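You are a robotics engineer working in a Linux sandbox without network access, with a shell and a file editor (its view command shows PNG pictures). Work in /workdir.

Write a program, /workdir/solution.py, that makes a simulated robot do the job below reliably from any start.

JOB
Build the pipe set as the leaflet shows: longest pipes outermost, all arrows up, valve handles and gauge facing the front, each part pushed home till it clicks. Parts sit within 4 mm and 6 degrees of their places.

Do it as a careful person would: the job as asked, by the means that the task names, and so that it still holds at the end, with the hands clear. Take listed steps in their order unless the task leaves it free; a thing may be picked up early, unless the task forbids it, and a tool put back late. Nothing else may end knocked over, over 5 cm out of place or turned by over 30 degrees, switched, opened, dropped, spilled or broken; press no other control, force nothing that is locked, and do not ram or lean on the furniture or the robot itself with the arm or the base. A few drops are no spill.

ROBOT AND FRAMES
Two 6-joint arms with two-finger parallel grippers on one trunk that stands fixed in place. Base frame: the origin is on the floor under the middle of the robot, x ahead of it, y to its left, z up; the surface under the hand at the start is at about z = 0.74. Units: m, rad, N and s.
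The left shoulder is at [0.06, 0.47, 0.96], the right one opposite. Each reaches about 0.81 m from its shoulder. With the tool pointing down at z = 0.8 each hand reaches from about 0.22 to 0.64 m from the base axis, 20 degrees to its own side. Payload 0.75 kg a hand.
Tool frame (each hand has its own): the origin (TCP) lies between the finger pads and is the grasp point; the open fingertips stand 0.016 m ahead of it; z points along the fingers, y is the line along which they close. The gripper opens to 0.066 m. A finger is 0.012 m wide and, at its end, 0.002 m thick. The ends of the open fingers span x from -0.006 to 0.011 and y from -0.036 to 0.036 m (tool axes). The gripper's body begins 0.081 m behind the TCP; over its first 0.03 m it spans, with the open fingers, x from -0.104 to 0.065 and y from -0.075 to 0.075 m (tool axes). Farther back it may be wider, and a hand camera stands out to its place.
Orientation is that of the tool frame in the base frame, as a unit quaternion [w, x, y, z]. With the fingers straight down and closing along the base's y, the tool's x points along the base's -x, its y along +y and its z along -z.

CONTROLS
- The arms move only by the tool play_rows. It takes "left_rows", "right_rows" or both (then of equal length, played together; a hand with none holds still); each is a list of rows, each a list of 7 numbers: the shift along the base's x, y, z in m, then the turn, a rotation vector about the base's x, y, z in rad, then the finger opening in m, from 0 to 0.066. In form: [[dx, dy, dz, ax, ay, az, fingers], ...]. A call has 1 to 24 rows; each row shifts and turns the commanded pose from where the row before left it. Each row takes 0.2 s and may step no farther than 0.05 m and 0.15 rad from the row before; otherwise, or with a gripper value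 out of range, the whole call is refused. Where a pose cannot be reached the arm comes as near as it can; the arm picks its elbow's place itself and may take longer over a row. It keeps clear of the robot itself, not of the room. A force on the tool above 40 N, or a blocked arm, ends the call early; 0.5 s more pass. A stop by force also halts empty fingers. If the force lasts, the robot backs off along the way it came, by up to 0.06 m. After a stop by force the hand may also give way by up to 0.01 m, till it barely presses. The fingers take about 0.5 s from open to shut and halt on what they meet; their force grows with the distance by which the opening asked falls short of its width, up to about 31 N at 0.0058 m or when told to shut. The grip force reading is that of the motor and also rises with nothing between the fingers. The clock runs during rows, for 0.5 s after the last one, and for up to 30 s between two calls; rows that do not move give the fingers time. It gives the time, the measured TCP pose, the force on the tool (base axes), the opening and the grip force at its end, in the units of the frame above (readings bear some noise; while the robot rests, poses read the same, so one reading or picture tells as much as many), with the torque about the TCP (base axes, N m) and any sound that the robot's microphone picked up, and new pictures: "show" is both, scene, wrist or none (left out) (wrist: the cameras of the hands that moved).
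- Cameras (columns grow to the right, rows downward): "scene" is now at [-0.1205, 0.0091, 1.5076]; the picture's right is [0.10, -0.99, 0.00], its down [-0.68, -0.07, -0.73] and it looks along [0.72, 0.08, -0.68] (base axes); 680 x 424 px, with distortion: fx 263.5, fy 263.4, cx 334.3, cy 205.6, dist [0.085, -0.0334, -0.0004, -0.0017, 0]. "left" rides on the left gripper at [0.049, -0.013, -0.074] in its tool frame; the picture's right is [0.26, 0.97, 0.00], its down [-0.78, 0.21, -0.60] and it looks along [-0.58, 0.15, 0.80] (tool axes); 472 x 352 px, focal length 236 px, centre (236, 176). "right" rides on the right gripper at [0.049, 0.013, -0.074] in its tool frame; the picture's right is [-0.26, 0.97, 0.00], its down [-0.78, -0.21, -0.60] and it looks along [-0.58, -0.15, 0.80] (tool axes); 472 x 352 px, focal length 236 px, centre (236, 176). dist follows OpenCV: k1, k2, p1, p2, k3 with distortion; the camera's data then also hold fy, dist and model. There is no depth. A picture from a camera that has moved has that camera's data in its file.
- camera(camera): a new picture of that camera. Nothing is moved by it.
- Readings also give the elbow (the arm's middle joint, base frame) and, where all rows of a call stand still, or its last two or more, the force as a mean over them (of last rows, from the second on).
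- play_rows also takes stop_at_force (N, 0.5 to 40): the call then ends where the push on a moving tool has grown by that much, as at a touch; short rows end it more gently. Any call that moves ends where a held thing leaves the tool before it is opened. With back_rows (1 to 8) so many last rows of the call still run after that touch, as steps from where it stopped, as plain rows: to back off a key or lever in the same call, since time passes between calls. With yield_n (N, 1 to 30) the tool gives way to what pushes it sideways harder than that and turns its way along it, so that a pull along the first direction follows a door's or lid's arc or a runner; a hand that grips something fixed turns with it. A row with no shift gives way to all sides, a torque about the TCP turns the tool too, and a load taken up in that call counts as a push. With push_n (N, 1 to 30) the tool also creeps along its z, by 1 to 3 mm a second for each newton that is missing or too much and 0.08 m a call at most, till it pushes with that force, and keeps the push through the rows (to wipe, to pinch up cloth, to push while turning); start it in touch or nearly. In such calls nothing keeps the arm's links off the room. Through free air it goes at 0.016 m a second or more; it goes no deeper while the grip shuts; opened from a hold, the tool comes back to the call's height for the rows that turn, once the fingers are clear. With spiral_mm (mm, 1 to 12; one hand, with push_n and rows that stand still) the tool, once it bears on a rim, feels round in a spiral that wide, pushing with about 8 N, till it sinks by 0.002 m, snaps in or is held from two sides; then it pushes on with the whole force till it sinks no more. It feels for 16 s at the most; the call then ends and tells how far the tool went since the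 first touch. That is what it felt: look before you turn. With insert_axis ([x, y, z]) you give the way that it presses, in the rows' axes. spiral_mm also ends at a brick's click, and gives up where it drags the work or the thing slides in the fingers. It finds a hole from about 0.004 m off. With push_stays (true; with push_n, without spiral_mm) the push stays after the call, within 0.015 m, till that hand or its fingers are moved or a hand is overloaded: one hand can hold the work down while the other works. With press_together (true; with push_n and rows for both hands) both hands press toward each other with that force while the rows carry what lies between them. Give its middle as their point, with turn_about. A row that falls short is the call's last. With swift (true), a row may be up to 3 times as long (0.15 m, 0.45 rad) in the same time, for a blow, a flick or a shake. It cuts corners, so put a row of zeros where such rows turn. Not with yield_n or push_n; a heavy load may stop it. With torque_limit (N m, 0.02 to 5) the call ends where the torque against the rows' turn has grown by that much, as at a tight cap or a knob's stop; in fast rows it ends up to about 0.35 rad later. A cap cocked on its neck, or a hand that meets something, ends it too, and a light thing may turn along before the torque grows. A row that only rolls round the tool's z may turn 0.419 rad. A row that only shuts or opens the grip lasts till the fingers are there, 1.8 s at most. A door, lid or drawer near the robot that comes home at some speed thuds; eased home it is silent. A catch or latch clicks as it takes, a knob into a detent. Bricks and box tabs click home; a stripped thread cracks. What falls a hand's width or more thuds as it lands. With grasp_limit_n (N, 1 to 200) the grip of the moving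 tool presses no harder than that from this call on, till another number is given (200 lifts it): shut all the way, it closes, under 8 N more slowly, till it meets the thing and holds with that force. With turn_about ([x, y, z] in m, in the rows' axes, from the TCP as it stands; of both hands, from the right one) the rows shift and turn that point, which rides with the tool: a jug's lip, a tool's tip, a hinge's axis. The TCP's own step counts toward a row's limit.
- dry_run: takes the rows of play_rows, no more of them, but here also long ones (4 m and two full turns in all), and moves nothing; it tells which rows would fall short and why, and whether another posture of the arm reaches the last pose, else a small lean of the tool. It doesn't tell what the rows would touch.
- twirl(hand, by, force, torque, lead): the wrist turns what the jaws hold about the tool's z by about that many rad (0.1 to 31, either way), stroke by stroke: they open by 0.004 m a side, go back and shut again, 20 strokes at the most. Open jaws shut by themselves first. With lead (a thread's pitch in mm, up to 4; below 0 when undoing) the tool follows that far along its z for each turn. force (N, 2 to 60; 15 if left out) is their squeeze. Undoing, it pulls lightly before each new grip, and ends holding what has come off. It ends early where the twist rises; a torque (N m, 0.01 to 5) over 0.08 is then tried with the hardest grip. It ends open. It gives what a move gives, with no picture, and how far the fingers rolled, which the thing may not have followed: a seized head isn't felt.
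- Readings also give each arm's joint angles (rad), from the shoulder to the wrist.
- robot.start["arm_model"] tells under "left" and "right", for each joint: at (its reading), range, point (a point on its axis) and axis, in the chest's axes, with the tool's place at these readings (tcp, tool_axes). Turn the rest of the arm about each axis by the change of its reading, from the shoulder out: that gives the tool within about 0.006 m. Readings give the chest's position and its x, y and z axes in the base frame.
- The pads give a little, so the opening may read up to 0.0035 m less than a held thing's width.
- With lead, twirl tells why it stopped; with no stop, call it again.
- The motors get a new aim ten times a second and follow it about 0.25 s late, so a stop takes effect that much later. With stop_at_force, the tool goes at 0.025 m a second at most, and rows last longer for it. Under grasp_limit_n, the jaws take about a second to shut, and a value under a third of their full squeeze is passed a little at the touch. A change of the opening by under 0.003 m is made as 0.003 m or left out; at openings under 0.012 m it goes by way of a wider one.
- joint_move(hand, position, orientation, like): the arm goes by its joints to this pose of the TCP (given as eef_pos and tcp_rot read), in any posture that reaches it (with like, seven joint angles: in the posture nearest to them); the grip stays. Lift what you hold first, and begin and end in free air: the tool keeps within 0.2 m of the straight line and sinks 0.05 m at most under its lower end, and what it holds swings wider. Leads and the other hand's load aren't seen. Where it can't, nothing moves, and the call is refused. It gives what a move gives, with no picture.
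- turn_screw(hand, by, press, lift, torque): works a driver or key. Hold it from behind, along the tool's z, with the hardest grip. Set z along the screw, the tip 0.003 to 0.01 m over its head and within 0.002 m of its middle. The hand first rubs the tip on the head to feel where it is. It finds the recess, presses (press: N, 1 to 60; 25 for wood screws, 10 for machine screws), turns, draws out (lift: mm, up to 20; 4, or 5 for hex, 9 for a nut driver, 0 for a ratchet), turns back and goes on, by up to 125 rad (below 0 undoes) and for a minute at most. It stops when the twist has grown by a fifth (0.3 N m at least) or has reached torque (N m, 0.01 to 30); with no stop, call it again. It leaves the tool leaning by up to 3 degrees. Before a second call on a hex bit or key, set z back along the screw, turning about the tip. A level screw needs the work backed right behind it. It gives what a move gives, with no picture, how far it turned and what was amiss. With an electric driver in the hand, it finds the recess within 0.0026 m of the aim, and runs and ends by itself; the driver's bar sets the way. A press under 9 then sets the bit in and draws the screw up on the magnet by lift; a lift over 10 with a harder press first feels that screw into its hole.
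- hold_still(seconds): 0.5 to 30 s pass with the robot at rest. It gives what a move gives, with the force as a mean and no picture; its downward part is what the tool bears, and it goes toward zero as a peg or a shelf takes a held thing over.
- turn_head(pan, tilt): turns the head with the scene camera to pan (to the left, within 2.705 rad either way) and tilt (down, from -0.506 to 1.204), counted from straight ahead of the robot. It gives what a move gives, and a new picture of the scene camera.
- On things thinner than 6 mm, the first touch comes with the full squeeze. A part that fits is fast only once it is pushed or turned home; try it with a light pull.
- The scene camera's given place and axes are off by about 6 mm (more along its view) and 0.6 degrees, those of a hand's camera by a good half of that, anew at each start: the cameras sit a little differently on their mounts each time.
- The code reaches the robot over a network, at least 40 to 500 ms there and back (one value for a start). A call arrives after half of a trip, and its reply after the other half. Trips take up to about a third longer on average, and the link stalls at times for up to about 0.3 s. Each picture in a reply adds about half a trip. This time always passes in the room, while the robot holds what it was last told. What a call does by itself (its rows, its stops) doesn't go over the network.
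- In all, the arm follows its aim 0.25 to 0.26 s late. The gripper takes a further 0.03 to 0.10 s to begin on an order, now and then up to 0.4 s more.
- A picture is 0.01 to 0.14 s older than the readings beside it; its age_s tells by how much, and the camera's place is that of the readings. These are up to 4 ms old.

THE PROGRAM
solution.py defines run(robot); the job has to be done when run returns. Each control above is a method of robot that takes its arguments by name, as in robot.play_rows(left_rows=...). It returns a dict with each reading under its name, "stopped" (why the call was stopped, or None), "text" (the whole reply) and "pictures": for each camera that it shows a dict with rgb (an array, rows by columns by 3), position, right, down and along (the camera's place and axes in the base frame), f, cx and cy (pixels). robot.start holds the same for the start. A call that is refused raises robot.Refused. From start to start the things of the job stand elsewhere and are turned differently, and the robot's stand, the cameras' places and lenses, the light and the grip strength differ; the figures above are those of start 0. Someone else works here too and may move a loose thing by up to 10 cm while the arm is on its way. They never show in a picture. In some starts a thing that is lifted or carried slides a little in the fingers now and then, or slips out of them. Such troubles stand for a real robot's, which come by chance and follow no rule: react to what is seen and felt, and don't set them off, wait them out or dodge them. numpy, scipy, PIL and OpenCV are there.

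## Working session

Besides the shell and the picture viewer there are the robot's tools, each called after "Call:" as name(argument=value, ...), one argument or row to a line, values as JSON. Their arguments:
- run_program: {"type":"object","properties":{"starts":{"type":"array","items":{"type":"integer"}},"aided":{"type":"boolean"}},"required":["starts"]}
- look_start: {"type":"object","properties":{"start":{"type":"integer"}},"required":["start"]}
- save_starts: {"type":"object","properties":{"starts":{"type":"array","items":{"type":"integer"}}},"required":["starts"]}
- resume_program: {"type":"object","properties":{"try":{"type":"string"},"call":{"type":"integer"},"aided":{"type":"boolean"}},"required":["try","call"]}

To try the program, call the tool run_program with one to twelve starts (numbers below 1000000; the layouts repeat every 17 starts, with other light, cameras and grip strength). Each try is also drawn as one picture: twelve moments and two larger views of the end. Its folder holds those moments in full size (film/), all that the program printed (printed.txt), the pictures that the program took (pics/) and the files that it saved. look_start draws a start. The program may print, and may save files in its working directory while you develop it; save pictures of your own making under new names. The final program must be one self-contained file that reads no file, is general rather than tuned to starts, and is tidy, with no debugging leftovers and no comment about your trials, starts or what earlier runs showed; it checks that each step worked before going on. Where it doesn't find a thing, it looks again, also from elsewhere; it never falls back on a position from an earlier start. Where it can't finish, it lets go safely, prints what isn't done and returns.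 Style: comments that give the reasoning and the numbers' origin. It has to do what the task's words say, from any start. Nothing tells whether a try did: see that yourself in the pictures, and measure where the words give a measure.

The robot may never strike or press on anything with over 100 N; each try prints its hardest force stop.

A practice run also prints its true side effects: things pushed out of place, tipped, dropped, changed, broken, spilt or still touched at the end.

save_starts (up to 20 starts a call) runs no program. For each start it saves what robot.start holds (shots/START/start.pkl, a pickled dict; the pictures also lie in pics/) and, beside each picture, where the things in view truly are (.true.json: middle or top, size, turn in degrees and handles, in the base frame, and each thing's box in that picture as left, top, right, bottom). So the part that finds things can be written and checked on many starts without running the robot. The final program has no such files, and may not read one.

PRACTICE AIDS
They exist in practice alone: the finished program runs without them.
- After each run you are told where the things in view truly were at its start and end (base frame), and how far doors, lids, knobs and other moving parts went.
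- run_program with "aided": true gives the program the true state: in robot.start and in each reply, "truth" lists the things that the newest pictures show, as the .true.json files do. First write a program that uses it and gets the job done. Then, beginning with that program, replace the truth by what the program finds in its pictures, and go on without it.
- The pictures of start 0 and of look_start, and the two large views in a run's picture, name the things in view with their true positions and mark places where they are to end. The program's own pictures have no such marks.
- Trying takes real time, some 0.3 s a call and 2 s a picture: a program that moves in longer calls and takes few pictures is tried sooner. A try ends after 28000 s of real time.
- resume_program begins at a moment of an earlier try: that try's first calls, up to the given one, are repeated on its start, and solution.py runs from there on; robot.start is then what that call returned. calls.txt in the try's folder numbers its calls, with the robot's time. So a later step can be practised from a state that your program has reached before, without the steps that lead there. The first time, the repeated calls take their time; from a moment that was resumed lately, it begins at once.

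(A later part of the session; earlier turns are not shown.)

```bash
cd /workdir && cat dev/s/p7_space.py dev/s/p8_world.py dev/s/p9_grips.py
```

```text
# ----------------------------------------------------------------------------------------------
# Keeping clear. Obstacles are points on surfaces; the arm that moves is a set of balls.
# ----------------------------------------------------------------------------------------------

PLATFORM_X, PLATFORM_Z = 0.18, 0.83  # the front and the top of the robot's own stand
LINK_RADIUS, BODY_MARGIN, ROUTE_ROOM = 0.04, 4 * MM, 25 * MM
HAND_SKIN, FINGER_SKIN, LINK_SKIN = (s.points[thinned(s.points, gap * MM)] for s, gap in (
    (Shape(HAND_SOLIDS), 8), (Shape(FINGERS[1]), 3), (Shape(LINK), 15)))


def hand_skin(opening):
    finger = FINGER_SKIN + Y * opening / 2
    return np.vstack([HAND_SKIN, finger, finger * [1, -1, 1]])


def arm_skin(side, q, opening):
    links = [apply(T, LINK_SKIN) for _, T in robot_solids(side, q, opening)[3:]]
    return np.vstack([apply(tool_pose(side, q), hand_skin(opening)), *links])


def hand_balls(T, opening):
    """The balls of the hand's body and of its fingers, each as (centres, radii), for a stack of poses."""
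    finger = FINGER_BALLS[:, :3] + np.reshape(opening, (-1, 1, 1)) * Y / 2
    return [(apply(T, BODY_BALLS[:, :3]), BODY_BALLS[:, 3] + BODY_MARGIN),
            (apply(T, np.concatenate([finger, finger * [1, -1, 1]], 1)), np.tile(FINGER_BALLS[:, 3], 2))]


def tree_of(points):
    return cKDTree(points, leafsize=32, balanced_tree=False)


def room_among(tree, groups, room):
    """Cut down room, one number for each pose, to the gap between its balls and the tree's points."""
    room = room + np.zeros(len(groups[0][0]))
    for centres, radii in groups:
        left = room > -5 * MM  # those that are hopeless already need no more work
        if left.any():
            gaps = tree.query(centres[left], distance_upper_bound=np.max(radii) + room.max())[0] - radii
            room[left] = np.minimum(room[left], gaps.min(1))
    return room


def strange_obstacles(views, table, scene):
    """Points on whatever else stands behind and beside the work: the leaflet, walls, other kits.

    They stand where the pictures show neither table nor a known thing, and reach as high as
    no picture sees past them.
    """
    evidence, step = Evidence(views, table, scene), 0.015
    cells = np.mgrid[0.2:0.95:step, -0.85:0.85:step, TABLE_Z + 0.004:1.15:step].transpose(1, 2, 3, 0)
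    clear, strange = np.zeros((2, *cells.shape[:3]), bool)
    for k, (seen, shown) in enumerate(zip(evidence.seen, evidence.shown)):
        at, visible = evidence.look_up(k, cells)
        bare = cv2.erode(((seen == TABLE) | (seen == shown) & (shown == WOOD)).astype(np.uint8), np.ones((2, 2))) > 0
        clear |= visible & bare[at]
        strange |= visible & ~bare[at] & np.isin(shown[at], (TABLE, OTHER))
    # Near the robot, what is not table is the floor beyond its edge.
    outskirts = (cells[..., 0, 0] > 0.45) | (abs(cells[..., 0, 1]) > 0.57) & (cells[..., 0, 0] > 0.29)
    ground = cv2.morphologyEx((strange[..., 0] & ~clear[..., 0] & outskirts).astype(np.uint8), cv2.MORPH_OPEN, np.ones((3, 3)))
    solid = np.logical_and.accumulate(~clear, 2) & (cv2.dilate(ground, np.ones((2, 2)))[..., None] > 0)
    return cells[solid & ~binary_erosion(solid, border_value=1)]


class Space:
    """All that one arm has to keep clear of. Where nothing else helps, the margins to things shrink by brush."""

    def __init__(self, arm, points, table, brush):
        self.arm, self.tree, self.table, self.brush = arm, tree_of(points), table, brush

    def room(self, Q, opening, load=None, enough=12 * MM):
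        """The least gap round the arm, and round the points of its load (tool axes), in each posture."""
        joints, _, T = chain(self.arm.side, Q)
        links = np.concatenate([np.linspace(joints[:, k], joints[:, k + 1], 7, axis=1)[:, 1:] for k in (1, 2)], 1)
        groups = [*hand_balls(T, opening), (links, LINK_RADIUS)]
        if load is not None:
            groups.append((apply(T, load), 2 * MM))
        # The hand can fold back onto its own arm; the last stretch of the forearm is meant to be near it.
        body, radii = groups[0]
        room = np.minimum(enough, (norm(body[:, ::3, None] - links[:, None, :-2]) - radii[::3, None]).min((1, 2)))
        for centres, radii in groups:
            height = (centres - self.table[:3, 3]) @ self.table[:3, 2] + 2 * MM  # brushing the table does no harm
            platform = np.maximum(centres[..., 0] - PLATFORM_X, centres[..., 2] - PLATFORM_Z)
            room = np.minimum(room, (np.minimum(height, platform) - radii).min(1))
        return room_among(self.tree, [(centres, radii - self.brush) for centres, radii in groups], room)

    def route(self, goal, opening, load=None):
        """Postures from here to the goal, such that straight joint moves between them are clear.

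        The shortest way through random waypoints is checked leg by leg, and legs that fail are struck off.
        """
        side, ends = self.arm.side, np.array([self.arm.q, goal])
        T, end_room = tool_pose(side, ends), self.room(ends, opening, load, ROUTE_ROOM)

        def clear(Q):
            # Near both ends the room may be as tight as it is there.
            away = np.array([norm(apply(tool_pose(side, Q), HAND_CORNERS) - apply(end, HAND_CORNERS)).max(1) for end in T])
            needed = np.minimum((end_room[:, None] - 1.5 * MM + 0.12 * away).min(0), ROUTE_ROOM - 1e-6)
            return self.room(Q, opening, load, ROUTE_ROOM) >= needed

        near = T[RNG.integers(2, size=150)]
        ways = [Z, -near[:, :3, 2], unit(SHOULDER[side] - near[:, :3, 3])]
        near[:, :3, 3] += sum(way * RNG.uniform(0, 0.45, (150, 1)) ** 2 for way in ways)
        nodes = joints_for(side, near)
        nodes[90:, 3:] = ends[0, 3:] + RNG.uniform(size=(60, 3)) * (ends[1, 3:] - ends[0, 3:])
        nodes = nodes[leeway(nodes) > 0]
        nodes = np.vstack([ends, nodes[clear(nodes)]])
        lengths = norm((nodes[:, None] - nodes) * JOINT_LEVERS) + 0.03
        passed = set()
        for _ in range(400):
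            before = dijkstra(lengths, indices=1, return_predecessors=True)[1]
            if before[0] < 0:
                break
            way = [0]
            while way[-1] != 1:
                way.append(before[way[-1]])
            for a, b in set(zip(way, way[1:])) - passed:
                if not clear(np.linspace(nodes[a], nodes[b], int(lengths[a, b] / 0.012) + 2)).all():
                    lengths[a, b] = lengths[b, a] = 0
                    break
                passed.add((a, b))
            else:
                return nodes[way]
        raise Trouble("there is no clear way for the %s arm" % side)


HAND_CORNERS = np.array([(0, 0, 16), (-122, 0, -96), (63, 0, -70), (0, 76, -72), (0, -76, -72)]) * MM
JOINT_LEVERS = np.array([0.6, 0.6, 0.45, 0.2, 0.2, 0.13])  # about how far the hand moves for a radian of each joint
# ----------------------------------------------------------------------------------------------
# The scene, and moving and looking about in it.
# ----------------------------------------------------------------------------------------------

# Poses of the left tool (x, y, z, azimuth, pitch) that show all of its half of the table and
# exercise every joint for the calibration; the right arm mirrors them, half a round later.
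SURVEY = [(0.45, 0.21, 1.03, 0, 20), (0.40, 0.12, 1.02, -50, -10), (0.33, 0.09, 0.99, -20, -15),
          (0.38, 0.05, 1.03, 30, -15), (0.30, 0.12, 0.95, -15, 15), (0.34, 0.26, 1.02, -10, -15),
          (0.29, 0.30, 0.95, 20, 15), (0.29, 0.48, 0.95, -35, 15), (0.30, 0.51, 1.03, -100, -15),
          (0.41, 0.47, 1.03, -100, -15), (0.40, 0.44, 1.02, -60, -15), (0.41, 0.31, 1.02, 20, -15)]
PARKING = [(0.33, 0.37, 1.04, -25, 15), (0.3, 0.5, 1.09, 0, 25), (0.3, 0.55, 1.2, 10, 50)]
RESTING = leave([3, 3, 0], [0, 0, 1])


def posture(arm, x, y, z, azimuth, pitch):
    mirror = 1 if arm.side == "left" else -1
    return joints_for(arm.side, pose((x, mirror * y, z), tool_axes(mirror * azimuth * DEG, pitch * DEG)))


class World(Rig):
    def __init__(self, robot, things):
        super().__init__(robot)
        self.things, self.table = things, Thing("table", None, local=pose(Z * TABLE_Z))
        self.strange = np.zeros((0, 3))

    @property
    def scene(self):
        return [t for t in self.things if all(a.local is not None for a in t.lineage())]

    def space(self, arm, without=(), others=None, brush=0):
        """What the arm has to keep clear of, with the other arm as it stands or in the given postures."""
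        other = self.other(arm)
        points = [apply(t.pose(), t.shape.points) for t in self.scene if t is not arm.held and t not in without]
        points += [arm_skin(other.side, q, other.width) for q in ([other.q] if others is None else others)]
        # Until a lost board is found again, it could be anywhere.
        floor = pose((self.board.local is None) * self.board.height(self.things) * Z) @ self.table.local
        return Space(arm, np.vstack([self.strange, *points]), floor, brush)

    def go(self, arm, goal, opening=None, park=True):
        """Take a clear way to that posture; first the other arm parks and empty fingers go to the opening."""
        if park:
            self.park(self.other(arm), goal)
        load = None
        if arm.held:
            points = apply(arm.held.local, arm.held.shape.points)
            load = points[thinned(points, 8 * MM)]
        elif opening is not None:
            arm.opening = float(opening)
        way = self.space(arm).route(goal, max(arm.width, arm.opening), load)
        self.follow({arm: np.vstack([paced(arm.side, np.linspace(a, b, 20)) for a, b in zip(way, way[1:])])})

    def park(self, arm, others_goal=None):
        """Go to the first parking place that leaves the other arm room, now and at its goal."""
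        other, places = self.other(arm), np.array([posture(arm, *place) for place in PARKING])
        space = self.space(arm, others=[other.q] + [others_goal] * (others_goal is not None))
        q = places[space.room(places, WIDE, enough=0.06).argmax()]
        if norm(arm.q - q) > 0.1:
            self.go(arm, q, park=False)

    def viewpoint(self, arm, points, distance, liking, others=None):
        """A posture from which the arm's camera sees the points, and the share that it sees.

        liking(directions to the camera) rates the sides to look from, from 0 to 1.
        """
        n, middle, camera = 3000, points.mean(0), arm.camera()
        R = tool_axes(RNG.uniform(-np.pi, np.pi, n), RNG.uniform(-0.5, 1.6, n)) @ spin(2, RNG.normal(0, 0.35, n))
        # The picture is clear in its middle, between the fingers, and on the side away from them.
        rays = unit(np.c_[RNG.normal(0, 0.1, n), RNG.uniform(-0.4, 0, n), np.ones(n)])
        reach = distance * RNG.uniform(1, 1.9, n)
        T = pose(middle - (R @ apply(camera, rays * reach[:, None])[..., None])[..., 0], R)
        Q, eyes = joints_for(arm.side, T), apply(T, camera[:3, 3])
        worth = (liking(unit(eyes - middle)) * distance / reach * (leeway(Q) > 0.05)
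                 * np.exp(-0.5 * norm((Q - arm.q) * JOINT_LEVERS)))
        order = np.argsort(-worth)[:np.clip(np.count_nonzero(worth), 1, 300)]
        order = order[(self.space(arm, others=others).room(Q[order], WIDE, enough=0.02) > 0.015) & (worth[order] > 0)][:25]
        if not len(order):
            return None, 0
        other = self.other(arm)
        solids = [(t.shape.solids, t.pose()) for t in self.scene] + robot_solids(other.side, other.q, other.width)
        seen = np.array([np.mean(cast(eyes[k], unit(points - eyes[k]), solids + robot_solids(arm.side, Q[k], WIDE))[0]
                                 > norm(points - eyes[k]) - 0.02) for k in order])
        best = np.argmax(worth[order] * seen ** 3)
        return Q[order[best]], seen[best]

    def survey(self):
        """Look over the bare table with both hands at once."""
        views = []
        for k in range(len(SURVEY)):
            goals = {arm: posture(arm, *SURVEY[k - lag]) for arm, lag in zip(self.arms, (0, len(SURVEY) // 2))}
            if k:
                self.follow({arm: paced(arm.side, np.linspace(arm.q, q, 20)) for arm, q in goals.items()})
            else:
                for arm in reversed(self.arms):
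                    self.jump(arm, goals[arm])
            views += self.pictures(*self.arms)
        return views

    def take_in(self, views):
        """Calibrate the arms and find everything."""
        known = calibrate(self.arms, views)
        find(views, self.table, [], [t for t in self.things if t.flat])
        fit(views, {self.table: leave([0, 0, 3], [0.3, 0.3, 0]), **{t: RESTING for t in self.scene}}, self.scene, 6, known=known)
        find(views, self.table, self.scene, [t for t in self.things if t.local is None])
        fit(views, {self.table: leave([0, 0, 2], [0.2, 0.2, 0]), **{t: RESTING if t.flat else leave(2, 2) for t in self.scene}},
            self.scene, 4, known=known)
        self.strange = strange_obstacles(views, self.table, self.scene)
# ----------------------------------------------------------------------------------------------
# Planning how to hold a part. Where no grip serves both to pick it up and to put it in, it is
# passed to the other hand or set down on the table on the way.
# ----------------------------------------------------------------------------------------------

PAD_X = 3 * MM      # the middle of the pads lies this far from the TCP, towards the camera
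STAND_OFF = 0.045   # the fingers come and go in a straight line over this distance
LIFT = 0.035        # clears the pipe stand's holes, which are 21 mm deep
HOVER = 0.015       # the first gap between a part and what it goes in
LEAST_ROOM = 2.5 * MM
SET_DOWN_COST, PASSING_COST = 4, 3.5  # a poor grip costs about 1, a tight fit for the hand about as much
TURNS = np.arange(24) * 15 * DEG


@dataclass
class Grips:
    """Tool poses in a part's frame. Those in one row are the same but for the part's symmetry."""
    T: np.ndarray
    width: np.ndarray
    opening: np.ndarray
    cost: np.ndarray


@dataclass(eq=False)
class Part(Thing):
    sites: list = ()            # to grip: (middle, axis, width, cost, turns about the axis), in mm
    base: Thing = None          # what it goes in or on
    seat: np.ndarray = None     # its pose there, in that thing's frame
    travel: float = DEPTH * MM  # from the first touch to home

    def variants(self, T):
        """Tool poses in the part's frame that come to the same as T."""
        return T[..., None, :, :] if self.front else pose(R=spin(2, TURNS)) @ T[..., None, :, :]

    @cached_property
    def grips(self):
        """All grips in which only the pads touch it, each with the least opening that gets the fingers on and off."""
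        T, rows = [], []
        for (middle, axis, width, cost, turns), depth in itertools.product(self.sites, (4, 11)):
            R = tool_axes(np.array(turns if self.front else [0])[:, None], TURNS - 165 * DEG).reshape(-1, 3, 3)
            T.append(pose(np.array(middle) * MM, along(axis) @ R) @ pose((-PAD_X, 0, -depth * MM)))
            rows += [(width * MM, cost + 0.6 * (depth > 4))] * len(R)
        T, (width, cost), tree = np.vstack(T), np.transpose(rows), tree_of(self.shape.points)
        opening, unsolved = np.zeros(len(T)), room_among(tree, hand_balls(T, width), 5 * MM) > -0.7 * MM
        for wider in np.array([13, 21, 30]) * MM:
            tried, room = np.minimum(width + wider, WIDE), np.where(unsolved, 5 * MM, -1)
            for back in np.linspace(0, STAND_OFF, 4):
                room = room_among(tree, hand_balls(T @ pose(-back * Z), tried), room)
            opening[room > 4 * MM], unsolved = tried[room > 4 * MM], unsolved & (room <= 4 * MM)
        return Grips(*(x[opening > 0] for x in (self.variants(T), width, opening, cost)))


def awkwardness(q, T):
    """The cost of working in a posture: near a joint's limit, or with the camera not looking from below."""
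    return np.where(leeway(q) > 0.08, np.exp(-leeway(q).clip(0) / 0.15) + 0.6 * abs(T[..., 2, 0] + 0.7), np.inf)


def tightness(space, T, width, opening, rise):
    """The cost of coming to each tool pose with open fingers and of rising from it with the part, or the reverse."""
    cost, q = np.zeros(len(T)), joints_for(space.arm.side, T)
    room = np.full(len(T), 12 * MM)
    stages = [(T @ pose(-back * Z), opening, 0) for back in np.linspace(0, STAND_OFF, 4)]
    # Shut on the part, the fingers are bound to be near what it sits in.
    stages += [(pose(up[:, None] * Z) @ T, width, 2 * MM) for up in np.linspace(0, rise, 4)]
    for stage, fingers, allowed in stages:
        Q = joints_for(space.arm.side, stage)
        cost[(leeway(Q) < 0.03) | (abs(Q - q).max(1) > 0.9)] = np.inf
        left = (room > LEAST_ROOM) & (cost == 0)
        if left.any():
            room[left] = np.minimum(room[left], space.room(Q[left], fingers[left]) + allowed)
    return np.where(room > LEAST_ROOM, cost + 2.5 * np.exp(-room.clip(0) / (4 * MM)), np.inf)


def meeting(spaces, giver, grip, width, opening, offers):
    """A place in the air where one hand, with that grip, can pass a part to the other.

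    The offers are grips (with their costs) from which the taker can put it in. Gives the cost,
    the part's pose, and the taker's grip, width and opening.
    """
    arms = [spaces[giver].arm, spaces[1 - giver].arm]
    backs = pose(-np.linspace(0, STAND_OFF, 4)[:, None] * Z)
    swept = tree_of(np.vstack([apply(grip, hand_skin(width)), *apply(grip @ backs, hand_skin(opening))]))
    G, (wide, shut, cost) = offers.T.reshape(-1, 4, 4), np.repeat([offers.opening, offers.width, offers.cost], offers.T.shape[1], 1)
    room = room_among(swept, hand_balls(G, shut), 15 * MM)
    for back in backs:
        room = room_among(swept, hand_balls(G @ back, wide), room)
    cost = np.where(room > 6 * MM, cost + 2 * np.exp(-room.clip(0) / (6 * MM)), np.inf)
    for k in np.argsort(cost + RNG.uniform(0, 0.3, len(cost)))[:min(4, np.isfinite(cost).sum())]:
        n, side = 1500, np.sign(SHOULDER[arms[0].side][1])
        R = tool_axes(-side * RNG.uniform(0, 2, n), RNG.uniform(0, 1.9, n)) @ spin(2, RNG.uniform(-np.pi, np.pi, n))
        places = pose(RNG.uniform((0.26, -0.15, 0.9), (0.5, 0.15, 1.12), (n, 3)), R) @ inv(grip)
        Q = np.array([joints_for(arm.side, places[:, None] @ g @ backs[[0, -1]]) for arm, g in zip(arms, (grip, G[k]))])
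        ease = np.where(abs(Q[:, :, 0] - Q[:, :, 1]).max((0, 2)) < 0.6, leeway(Q).min((0, 2)), 0)
        for i in np.argsort(-np.minimum(ease, 0.45) + 0.2 * places[:, 2, 3])[:12]:
            links = [tree_of(arm_skin(arm.side, q[i, 0], WIDE)[-2 * len(LINK_SKIN):]) for arm, q in zip(arms, Q)]
            if ease[i] > 0.12 and all(
                    min(space.room(q[i], WIDE, enough=0.04).min(), tree.query(arm_skin(space.arm.side, q[i, 0], WIDE)[::9])[0].min())
                    > 0.03 for space, q, tree in zip((spaces[giver], spaces[1 - giver]), Q, links[::-1])):
                return cost[k] + PASSING_COST, places[i], G[k], shut[k], wide[k]
    return (np.inf,)


def cheapest(legs, resting, holding):
    """The least costs of having the part at each rest and in each grip, by putting it down and taking it up."""
    for _ in range(3):
        holding = np.minimum(holding, (resting[:, None, None] + legs).min(0))
        resting = np.r_[resting[:2], np.minimum(resting, (holding + legs).min((1, 2)) + SET_DOWN_COST)[2:]]
    return resting, holding


@dataclass
class Move:
    """What to do next: the arm is to pick, seat, set down or take over the part, which is then at that pose."""
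    kind: str
    arm: Arm
    place: np.ndarray
    grip: np.ndarray
    width: float
    opening: float
    cost: float


class Planner:
    """Finds the cheapest way of a part to its seat.

    The rests are its pose now, its seat, and places on the table; the rises tell how high it is
    lifted from each. cost[rest, arm, grip, variant] starts as a hopeful guess, and the room round
    the hand is checked only where that promises most. Daring adds chance, so that a way that
    has failed is not taken for ever.
    """

    def __init__(self, spaces, part, rests, rises, daring):
        self.spaces, self.arms, self.rests, self.rises = spaces, [space.arm for space in spaces], rests, rises
        self.grips, self.holder = part.grips, part.parent if part.parent in self.arms else None
        if self.holder:
            as_held = (part.variants(inv(part.local)), self.holder.width + 2 * MM, self.holder.release, 0)
            self.grips = Grips(*(np.concatenate([old, [new]]) for old, new in zip(vars(self.grips).values(), as_held)))
        self.cost = np.full((len(rests), 2, *self.grips.T.shape[:2]), np.inf)
        for rest, cost in zip(rests, self.cost):
            T = rest @ self.grips.T
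            above = apply(T, HAND_CORNERS)[..., 2].min(-1) > TABLE_Z - 0.01
            for a, arm in enumerate(self.arms):
                cost[a][above] = awkwardness(joints_for(arm.side, T[above]), T[above])
        self.cost += (self.grips.cost + daring * RNG.exponential(size=(2, len(self.grips.T))))[..., None] / 2
        self.checked = np.isinf(self.cost)

    def check(self, promise):
        """Add the tightness to the entries with the best promise among those not yet checked."""
        promise = np.where(self.checked, np.inf, promise).ravel()
        some = np.argpartition(promise, 200)[:200]
        r, a, k, s = np.unravel_index(some[np.isfinite(promise[some])], self.cost.shape)
        for n in set(a):
            i = r[a == n], n, k[a == n], s[a == n]
            self.cost[i] += tightness(self.spaces[n], self.rests[i[0]] @ self.grips.T[i[2:]],
                                      self.grips.width[i[2]], self.grips.opening[i[2]], self.rises[i[0]])
            self.checked[i] = True

    def offers(self, a):
        """The best grips with which that arm can seat the part."""
        only = np.full(self.cost.shape[:2] + (1, 1), np.inf)
        only[1, a] = 0
        for _ in range(3):
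            self.check(self.cost + only)
        cost = np.where(self.checked[1, a], self.cost[1, a], np.inf).min(1) + self.grips.cost / 2
        k = np.argsort(cost)[:600 // self.grips.T.shape[1]]
        return Grips(self.grips.T[k], self.grips.width[k], self.grips.opening[k], cost[k])

    def best_move(self):
        grips, nowhere = self.grips, np.full(len(self.rests), np.inf)
        start, goal, holding = nowhere.copy(), nowhere.copy(), np.full(self.cost.shape[1:3], np.inf)
        goal[1] = 0
        if self.holder:
            holding[self.arms.index(self.holder), -1] = 0
        else:
            start[0] = 0
        # What it takes to finish from each grip by way of the other hand; a guess till a meeting is planned.
        offers, meetings = [self.offers(1 - a) for a in (0, 1)], {}
        passing = np.array([np.full(len(grips.T), PASSING_COST + offer.cost.min() + 1.5) for offer in offers])
        for _ in range(200):
            guess = self.cost + 0.5 * ~self.checked
            to_rest, to_grip = cheapest(guess.min(-1), start, holding)
            from_rest, from_grip = cheapest(guess.min(-1), goal, passing)
            taking = guess + (to_rest[:, None, None] + from_grip)[..., None]
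            putting = guess + (to_grip + from_rest[:, None, None])[..., None]
            total, through = (to_grip + from_grip).min(), np.minimum(taking, putting)
            a, k = np.unravel_index((to_grip + passing).argmin(), passing.shape)
            if (through[~self.checked] < total + 1e-6).any():
                self.check(through)
            elif (to_grip + passing)[a, k] < total + 1e-6 and (a, k) not in meetings:
                meetings[a, k] = meeting(self.spaces, a, grips.T[k, 0], grips.width[k], grips.opening[k], offers[a])
                passing[a, k] = meetings[a, k][0]
            else:
                break
        if self.holder:
            a, k = self.arms.index(self.holder), len(grips.T) - 1
            ways = np.where(self.checked[:, a, k], putting[:, a, k], np.inf)
            if meetings.get((a, k), [np.inf])[0] < ways.min():
                return Move("take over", self.arms[1 - a], *meetings[a, k][1:], meetings[a, k][0])
            r, s = np.unravel_index(ways.argmin(), ways.shape)
        else:
            r, ways = 0, np.where(self.checked[0], taking[0], np.inf)
            a, k, s = np.unravel_index(ways.argmin(), ways.shape)
        return Move(("pick", "seat", "set down")[min(r, 2)], self.arms[a], self.rests[r],
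                    grips.T[k, s], grips.width[k], grips.opening[k], ways.min())
```

```bash
cd /workdir && cat dev/s/pa_work.py dev/s/pb_job.py; cat dev/hook.py dev/build.py
```

```text
# ----------------------------------------------------------------------------------------------
# Picking up, setting down and pushing home.
# ----------------------------------------------------------------------------------------------

BACK = pose(-STAND_OFF * Z)
IN_HAND = leave([2.5, 1, 2.5], [3, 5, 3])  # the pads centre a part, but it may slide and swing between them
SEEN = 0.45                                # the least support for a thing that is where it should be
NEAR = 4 * MM                              # the last gap between a part and what it goes in
PUSHES = (12, 17, 21, 25, 29)              # a fitting clicks at 15 to 19 N, and the pads slip at about 24


def foot(part):
    return part.pose()[:3, 3]


class Fitter(World):
    def __init__(self, robot):
        self.board, holders, self.parts = pipe_set()
        super().__init__(robot, [self.board, *holders, *self.parts])

    def begin(self):
        self.take_in(self.survey())

    def free_spots(self, part):
        """Places on the table with room for a part and a hand, spread over where the arms reach."""
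        points = np.vstack([self.strange, *(apply(t.pose(), t.shape.points[::3]) for t in self.scene if t is not part)])
        grid = np.mgrid[0.27:0.6:0.02, -0.45:0.45:0.02].reshape(2, -1).T
        gap = tree_of(points[:, :2]).query(grid)[0] - norm(part.shape.points[:, :2]).max()
        worth, spots = np.where(gap > 0.02, np.minimum(gap, 0.07) - 0.08 * abs(grid[:, 1]) + 1, 0), []
        while worth.any() and len(spots) < 10:
            spots.append(np.r_[grid[worth.argmax()], 0])
            worth[norm(grid - spots[-1][:2]) < 0.08] = 0
        return spots

    def next_move(self, part, daring):
        spaces = [self.space(arm, without=[part], others=[]) for arm in self.arms]
        turns = spin(2, TURNS[::3])
        rests = [part.pose(), part.base.pose() @ part.seat]
        # Straight to its seat if that is easy; else by way of standing it up; else by way of laying it down, too.
        for ways in ([], turns if part.front else turns[:1], turns @ spin(0, -np.pi / 2)):
            for spot, R in itertools.product(self.free_spots(part) if len(ways) else [], ways):
                rests.append(self.table.local @ pose(spot - Z * (part.shape.points @ R[2]).min(), R))
            rises = np.r_[LIFT, part.travel + HOVER, [LIFT] * (len(rests) - 2)]
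            move = Planner(spaces, part, np.array(rests), rises, daring).best_move()
            if move.cost < (np.inf if len(ways) else SET_DOWN_COST + 3):
                return move
        raise Trouble("neither hand can take it to its place")

    def inspect(self, part):
        """Look closely at a part that is not held: is it still there, and which way round is it?"""
        T, views = part.pose(), []
        points = apply(T, part.shape.points[::len(part.shape.points) // 40])

        def liking(d):
            # From the side, so that its outline tells most; handle or dial in view; unlike the last picture.
            new = np.prod([np.sin(angle_between(d, v.eye - part.centre())) ** 2 for v in views], 0)
            return new * np.exp(-2 * (d @ T[:3, 2]) ** 2) * (1.3 - part.front * d @ T[:3, 1]) * (d[:, 2] > 0.25)

        for arm in sorted(self.arms, key=lambda a: norm(SHOULDER[a.side] - part.centre())):
            while len(views) < (1 if T[2, 2] > 0.95 and not part.front else 2):
                q, seen = self.viewpoint(arm, points, 0.09 + part.shape.radius, liking, others=[])
                if seen < 0.4:
                    break
                self.go(arm, q)
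                views += self.pictures(arm)
        if views:
            best_twin(views, part, self.scene, 8)
            self.confirm(part, fit(views, {part: leave(2, 3)}, self.scene, 4))
            if angle_between(T[:3, :3].ravel(), part.pose()[:3, :3].ravel()) > 0.3:
                part.clues = None
            turn_right_way(views, part, self.scene)
            LOG('    inspect', len(views), (part.centre() - apply(T, part.middle)) / MM, twist_between(T, part.pose())[3:] / DEG)  #D

    def confirm(self, thing, tallies):
        """Give a thing up for lost if a fit found too few of its edges."""
        LOG('      support', thing.name, tallies[thing].round(), support(tallies[thing]))  #D
        if tallies[thing][1] > 25 and support(tallies[thing]) < SEEN:
            thing.local = None
            raise Trouble("the %s is not where it was" % thing.name)

    def grasp(self, part, move):
        """Shut the fingers on a part that rests. A last picture from the hand itself takes out the arm's own error."""
        arm, expected = move.arm, part.pose()
        view, = self.pictures(arm)
        self.confirm(part, fit([view], {part: leave(2, 2)}, self.scene, slack={view: 0}))
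        goal = part.pose() @ move.grip
        LOG('    grasp', (part.centre() - apply(expected, part.middle)) / MM, twist_between(expected, part.pose())[3:] / DEG)  #D
        arm.way_out = goal @ BACK
        self.straight(arm, goal @ pose(-0.03 * Z))
        self.straight(arm, goal, speed=0.01)
        self.settle(arm, goal)
        LOG('      at', twist_between(arm.T, goal) / leave(1, 1), arm.force)  #D
        self.set_opening(arm, 0)
        LOG('      width', arm.width / MM, move.width / MM)  #D
        if abs(arm.width + 2 * MM - move.width) > 4 * MM:
            raise Trouble("the fingers missed it")
        arm.held, arm.release, part.parent, part.local = part, move.opening, arm, inv(move.grip)

    def let_go(self, arm, parent, T):
        """Open the fingers and draw them back; the part is then in that thing, at that pose."""
        self.relax(arm)
        arm.held.attach(parent, T)
        arm.held, arm.way_out = None, arm.T @ BACK
        self.set_opening(arm, arm.release)
        self.back_off(arm)

    def back_off(self, arm):
        goal, arm.way_out = arm.way_out, None
        self.straight(arm, goal, speed=0.015)

    def look_in_hand(self, arm):
        view, = self.pictures(arm)
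        before = arm.held.local
        tallies = fit([view], {arm.held: IN_HAND}, self.scene, 10, slack={view: 0})
        LOG('    in hand', (apply(arm.held.local, arm.held.middle) - apply(before, arm.held.middle)) / MM, twist_between(before, arm.held.local)[3:] / DEG, tallies[arm.held].round(), support(tallies[arm.held]))  #D

    def pick(self, part, move):
        arm = move.arm
        self.go(arm, joints_for(arm.side, move.place @ move.grip @ BACK), move.opening)
        self.grasp(part, move)
        arm.way_out = pose(LIFT * Z) @ arm.T
        self.back_off(arm)
        self.look_in_hand(arm)

    def take_over(self, part, move):
        arm, giver = move.arm, self.other(move.arm)
        self.go(giver, joints_for(giver.side, move.place @ inv(part.local)))
        self.look_in_hand(giver)
        self.go(arm, joints_for(arm.side, part.pose() @ move.grip @ BACK), move.opening, park=False)
        local = part.local
        part.attach(self.table)
        try:
            self.grasp(part, move)
        except Trouble:
            part.parent, part.local = giver, local
            raise
        arm.way_out = None
        self.let_go(giver, arm, part.pose())
        self.look_in_hand(arm)

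    def set_down(self, part, move):
        arm, part.local = move.arm, inv(move.grip)
        self.go(arm, joints_for(arm.side, pose(LIFT * Z) @ move.place @ move.grip))
        self.look_in_hand(arm)
        goal = move.place @ inv(part.local)
        arm.way_out = arm.T
        self.straight(arm, pose(0.01 * Z) @ goal)
        self.straight(arm, pose(-4 * MM * Z) @ goal, speed=0.004)  # the soft joints make a touch of that
        LOG('    set down', twist_between(arm.T, goal) / leave(1, 1), arm.force)  #D
        self.let_go(arm, self.table, move.place)

    def watch(self, arm, part):
        """Bring the other hand's camera to see the joint from another side. Gives the arms that look."""
        other, T = self.other(arm), part.pose()
        points = apply(T, np.vstack([part.shape.points[::len(part.shape.points) // 12],
                                     *(8 * MM * ring(1, 1) + z * Z for z in (0, -HOVER, -HOVER - 0.015))]))
        own = unit((apply(arm.T, arm.camera()[:3, 3]) - foot(part)) * [1, 1, 0])
        descent = joints_for(arm.side, pose(-np.linspace(0, part.travel + HOVER, 3)[:, None] * Z) @ arm.T)

        def liking(d):
            across = 1.05 - (unit(d * [1, 1, 0]) @ own) ** 2
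            return across * np.exp(-((d[:, 2] - 0.3) / 0.45) ** 2) * (1.6 - part.front * d @ T[:3, 1])

        q, seen = self.viewpoint(other, points, 0.13, liking, descent)
        LOG('    watch', seen)  #D
        if seen < 0.3:
            return [arm]
        self.go(other, q, park=False)
        return [arm, other]

    def measure(self, arms, part):
        """Fit the held part and what it goes in. The holding arm's camera is taken as right, so its error drops out."""
        views, base = self.pictures(*arms), part.base
        free = {part: IN_HAND, base: leave(0.4, 0.5), self.board: leave([3, 3, 2], [0.3, 0.3, 0.7])}
        before = {t: t.local for t in free}  #D
        tallies = fit(views, free, self.scene, 8, slack=dict(zip(views, (0, leave(2.5, 0.4)))))
        LOG('    measure', *[(np.r_[apply(t.local, t.middle) - apply(b, t.middle), twist_between(b, t.local)[3:]] / leave(1, 1), round(support(tallies[t]), 2)) for t, b in before.items()])  #D
        self.confirm(self.board, tallies)
        return views

    def seat(self, part, move):
        arm, part.local = move.arm, inv(move.grip)

        def tool_at(gap):
            return part.base.pose() @ pose(gap * Z) @ part.seat @ inv(part.local)

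        def miss():
            """How far the part's foot is from home, and how it is turned, in the axes of its seat."""
            return twist_between(np.eye(4), inv(part.base.pose() @ part.seat) @ part.pose())

        self.go(arm, joints_for(arm.side, tool_at(part.travel + HOVER)))
        arms = self.watch(arm, part)
        arm.way_out = arm.T
        views = self.measure(arms, part)
        turn_right_way(views, part, self.scene)
        LOG('    miss', miss() / leave(1, 1))  #D
        if norm(miss()[3:]) > 25 * DEG:
            raise Trouble("it is held another way than planned")
        for _ in range(4):
            # Coming down to the gap leaves the joints' friction as it will be on the way in.
            self.straight(arm, tool_at(part.travel + 0.012), tool_at(part.travel + NEAR), speed=0.005)
            LOG('    miss', miss() / leave(1, 1))  #D
            self.measure(arms, part)
            LOG('    miss', miss() / leave(1, 1))  #D
            if norm(miss()[:2]) < 0.9 * MM and norm(miss()[3:]) < 1.5 * DEG:
                break
        del self.sounds[:]
        self.play({arm: arm.rows_along(paced(arm.side, arm.line(tool_at(part.travel - 0.01)), 0.004))})
        LOG('    entered', miss() / leave(1, 1), arm.force)  #D
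        if miss()[2] > part.travel - 3 * MM:
            raise Trouble("it caught on the rim")
        self.play({arm: arm.rows_along(paced(arm.side, arm.line(tool_at(0)), 0.008))})
        LOG('    down', miss() / leave(1, 1), arm.force)  #D
        home = joints_for(arm.side, tool_at(0))
        for force in PUSHES:
            if self.sounds or miss()[2] < -5 * MM:
                break
            self.play({arm: arm.rows_along([home] * 3, arm.give(-force * Z, point=foot(part)))})
            LOG('    push', force, miss() / leave(1, 1), arm.force)  #D
        self.measure(arms, part)  #D
        LOG('    end', miss() / leave(1, 1), self.sounds)  #D
        self.let_go(arm, part.base, part.base.pose() @ part.seat)

    def recover(self):
        """Get both hands out of tight spots, and find out what they still hold."""
        for arm in self.arms:
            if arm.held and arm.width < 5 * MM:
                arm.held.local, arm.held.parent, arm.held = None, self.table, None
            if not arm.held and arm.opening == 0:
                self.set_opening(arm, max(arm.release, arm.width + 0.012))
            if arm.way_out is not None:
                self.back_off(arm)

    def install(self, part):
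        """Bring one part to its seat, a move at a time, planning anew after each."""
        failures = 0
        while part.parent is not part.base:
            CHECK(self)  #D
            try:
                # What the last fit bent to suit one arm is put straight again.
                T = self.board.local
                self.board.local = pose(T[:3, 3] * [1, 1, 0], spin(2, np.arctan2(T[1, 0], T[0, 0])))
                for done in (p for p in self.parts if p.parent is p.base):
                    done.local = done.seat
                if part.parent is self.table:
                    self.inspect(part)
                move = self.next_move(part, 0.4 * failures)
                T = move.place @ move.grip  #D
                LOG(part.name.upper(), move.kind, move.arm.side, move.cost, 'pitch', round(np.degrees(np.arctan2(-T[2, 0], -T[2, 2]))), 'at', apply(move.grip, [.003, 0, .004]) / MM, 'q', joints_for(move.arm.side, T))  #D
                getattr(self, move.kind.replace(" ", "_"))(part, move)
            except Trouble as trouble:
                LOG('TROUBLE', trouble)  #D
                failures += 1
                if failures > 2 or part.local is None:
                    raise
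                self.recover()
# ----------------------------------------------------------------------------------------------
# The job.
# ----------------------------------------------------------------------------------------------

NUT, WAIST = 29.6, 22.6  # across a fitting's ribbed nut, and across its body
COVER_FOOT = 25          # where a cover comes to rest, counted from the foot of its pipe


def on_axis(*rows):
    """Sites to grip on a part's own axis, from rows of height, width and cost."""
    return [((0, 0, height), Z, width, cost, TURNS) for height, width, cost in rows]


def pipe(name, length, body, tape, base, seat):
    # The tape of the shortest pipes is in their middle, so only its arrows tell which end is up.
    arrows = dict(flip=Y, signs=((-9, 9), (-9, 9), (length - 39.5, length - 33)))
    shape = Shape(pipe_solids(length, body, tape), **arrows if length < 90 else dict(twins=[np.pi * Y]))
    # Held near its middle, a pipe does not swing in the fingers.
    sites = on_axis(*((h, 2 * PIPE_RADIUS, ((h - 0.6 * length) / 35) ** 2) for h in range(length - 12, 20, -11)))
    return Part(name, shape, tape, sites=sites, base=base, seat=pose(np.array(seat) * MM))


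def top_of(thing):
    """Where, on its axis, the next part's foot comes to lie: a socket's depth below its top."""
    return np.array([0, 0, round(2 * thing.shape.centre[2] / MM) - DEPTH])


def pipe_set():
    """The board, the two holders, and the parts in the leaflet's order."""
    board = Thing("board", Shape(board_solids(), [np.pi * Z]), flat=True)
    holders = [Thing("pipe stand", Shape(pipe_stand_solids()), flat=True),
               Thing("peg board", Shape(peg_board_solids(), [np.pi * Z]), flat=True)]

    def fitting(name, shape, key, base, sites, front=False):
        return Part(name, shape, key, front, sites=sites, base=base, seat=pose(top_of(base) * MM))

    risers = [pipe(name, length, body, tape, board, (x * PITCH, RUN_Y, RUN_Z + BEND - DEPTH))
              for name, length, body, tape, x in (
                  ("red taped copper pipe", 94, COPPER, RED, -0.5), ("blue taped copper pipe", 82, COPPER, BLUE, 0.5),
                  ("long copper pipe", 118, COPPER, RED, -1.5), ("long plastic pipe", 118, WHITE, BLUE, 1.5))]
    covers = [Part("collet cover on the " + riser.name, Shape(cover_solids(riser.key), [np.pi * Y]), riser.key,
                   sites=on_axis((6, 29, 0), (8, 29, 0.2)), base=riser, seat=pose(COVER_FOOT * MM * Z),
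                   travel=(top_of(riser)[2] + DEPTH - COVER_FOOT) * MM) for riser in risers]
    valves = [fitting(name, Shape(valve_solids(riser.key), flip=Y), riser.key, riser,
                      on_axis((18, NUT, 0.3), (38, WAIST, 0), (58, NUT, 0.2)), front=True)
              for name, riser in zip(("red service valve", "blue service valve"), risers)]
    check = fitting("check valve", Shape(check_valve_solids(), flip=Y, signs=((-13, 13), (-13, 13), (42, 49))),
                    YELLOW, risers[2], on_axis((18, NUT, 0.3), (41, WAIST, 0), (64, NUT, 0.3)))
    # Held by its flat faces, the gauge squares up to the fingers.
    dial = Shape(gauge_solids(), [a * DEG * Z for a in (-60, -30, 30, 60, 90)], Z, ((-15, 15), (-14, -12), (62, 92)))
    faces = [((0, -0.5, h), Z, 25, 0, [0]) for h in (70, 84)] + [((0, -0.5, h), Z, 25, 0, [np.pi]) for h in (70, 84)]
    gauge = fitting("gauge", dial, YELLOW, risers[3], on_axis((18, NUT, 1.5), (40, 20, 2.5)) + faces, front=True)
    uppers = [pipe("red taped plastic pipe", 82, WHITE, RED, valves[0], top_of(valves[0])),
              pipe("blue taped plastic pipe", 94, WHITE, BLUE, valves[1], top_of(valves[1]))]
    plug = fitting("blanking plug", Shape(plug_solids(), [np.pi * Y]), GREY, check, on_axis((38, 20, 0), (42, 20, 0.2)))
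    nuts = [((x, 0, 12), Z, NUT, 2, TURNS) for x in (-45, 45)] + [
        ((side * x, 0, BEND), X, NUT, cost, TURNS) for side in (-1, 1) for x, cost in ((17, 0.8), (23, 0))]
    bridge = fitting("test link", Shape(bridge_solids()), RED, uppers[0], nuts, front=True)
    bridge.seat[0, 3] = PITCH / 2 * MM
    return board, holders, [*risers, *covers, *valves, check, gauge, *uppers, plug, bridge]


def build(fitter):
    for part in fitter.parts:
        fitter.install(part)


def run(robot):
    fitter = Fitter(robot)
    fitter.begin()
    build(fitter)
    for arm in fitter.arms:
        fitter.park(arm)
"""Development only: recording, checkpoints and resuming."""
import pickle,time,io,sys,os,traceback,zlib
import numpy as np
class Rec:
    def __init__(s,robot,n0=0):
        s._r=robot;s.start=robot.start;s.Refused=robot.Refused;s.n=n0;s.t=0;s.truth={};s.f=open('log.bin','wb');s.put('start',{},robot.start)
    def put(s,n,k,r):
        for t in r.get('truth') or []: s.truth.setdefault(t['name'],[]).append((s.n,t))
        s.t=r.get('time_s',s.t);pickle.dump((s.n,n,k,r),s.f);s.f.flush()
    def __getattr__(s,n):
        f=getattr(s._r,n)
        def g(**k):
            s.n+=1;r=f(**k);s.put(n,k,r);return r
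        return g
def readlog(d):
    out=[];f=open(d+'/log.bin','rb')
    try:
        while True: out.append(pickle.load(f))
    except (EOFError,pickle.UnpicklingError): return out
def dump(w,G,name):
    idx=lambda p:None if p is None else 'table' if p is w.table else p.side if p in w.arms else w.things.index(p)
    S=dict(things=[(t.local,idx(t.parent),t.clues) for t in w.things],table=w.table.local,rng=G['RNG'].bit_generator.state,
        w={k:v for k,v in vars(w).items() if k not in('robot','arms','things','table','board','parts')},
        arms=[{k:(idx(v) if k=='held' else vars(v) if k=='palette' else v) for k,v in vars(a).items()} for a in w.arms])
    pickle.dump(S,open(name,'wb'))
def restore(w,G,name):
    S=pickle.load(open(name,'rb'))
    obj=lambda i:None if i is None else w.table if i=='table' else w.arms[i=='right'] if isinstance(i,str) else w.things[i]
    for t,(l,p,c) in zip(w.things,S['things']): t.local,t.parent,t.clues=l,obj(p),c
    w.table.local=S['table'];G['RNG'].bit_generator.state=S['rng'];vars(w).update(S['w'])
    for a,d in zip(w.arms,S['arms']):
        for k,v in d.items():
            if k=='palette': vars(a.palette).update(v)
            else: setattr(a,k,obj(v) if k=='held' else v)
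def wrap(G,resume):
    run0=G['run'];F=G['Fitter'];np.set_printoptions(precision=1,suppress=True,linewidth=200)
    def run(robot):
        n0=int(resume[1]) if resume else 0
        if resume: robot.start=dict(robot.start,pictures=readlog('/workdir/runs/'+resume[0])[0][3]['pictures'] if 0 else pickle.load(open(f'/workdir/runs/{resume[0]}/first.pkl','rb')))
        pickle.dump(robot.start['pictures'],open('first.pkl','wb'))
        R=Rec(robot,n0);t0=time.time()
        G['LOG']=lambda *a:print(f'{R.n:4d} {R.t:4.0f}s',*[round(x,2) if isinstance(x,float) else x for x in a],flush=True)
        G['CHECK']=lambda w:dump(w,G,f'ck{R.n}.pkl')
        if resume: F.begin=lambda w:restore(w,G,f'/workdir/runs/{resume[0]}/ck{n0}.pkl')
        try: run0(R)
        finally: print('END calls',R.n,'sim',round(R.t),'cpu',round(time.process_time()),'real',round(time.time()-t0),'MB',__import__('resource').getrusage(0).ru_maxrss//1000)
    return run
"""build.py: dev/sol.py (with #D lines). 'try': that as solution.py. 'final': solution.py without #D lines."""
import glob,sys
parts=sorted(glob.glob('/workdir/dev/s/p*.py'))
src='\n\n'.join(open(p).read().rstrip('\n')+'\n' for p in parts)
open('/workdir/dev/sol.py','w').write(src)
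if 'final' in sys.argv: open('/workdir/solution.py','w').write('\n'.join(l for l in src.split('\n') if not l.endswith('#D')))
if 'try' in sys.argv:
    resume=[a for a in sys.argv[2:]]
    open('/workdir/solution.py','w').write("import os;os.environ['OMP_NUM_THREADS']=os.environ['OPENBLAS_NUM_THREADS']='1'\n"+src+f"\nimport sys;sys.path.insert(0,'/workdir/dev')\nimport hook\nrun=hook.wrap(globals(),{resume!r})\n")
print(len(src.split('\n')),'lines')
```

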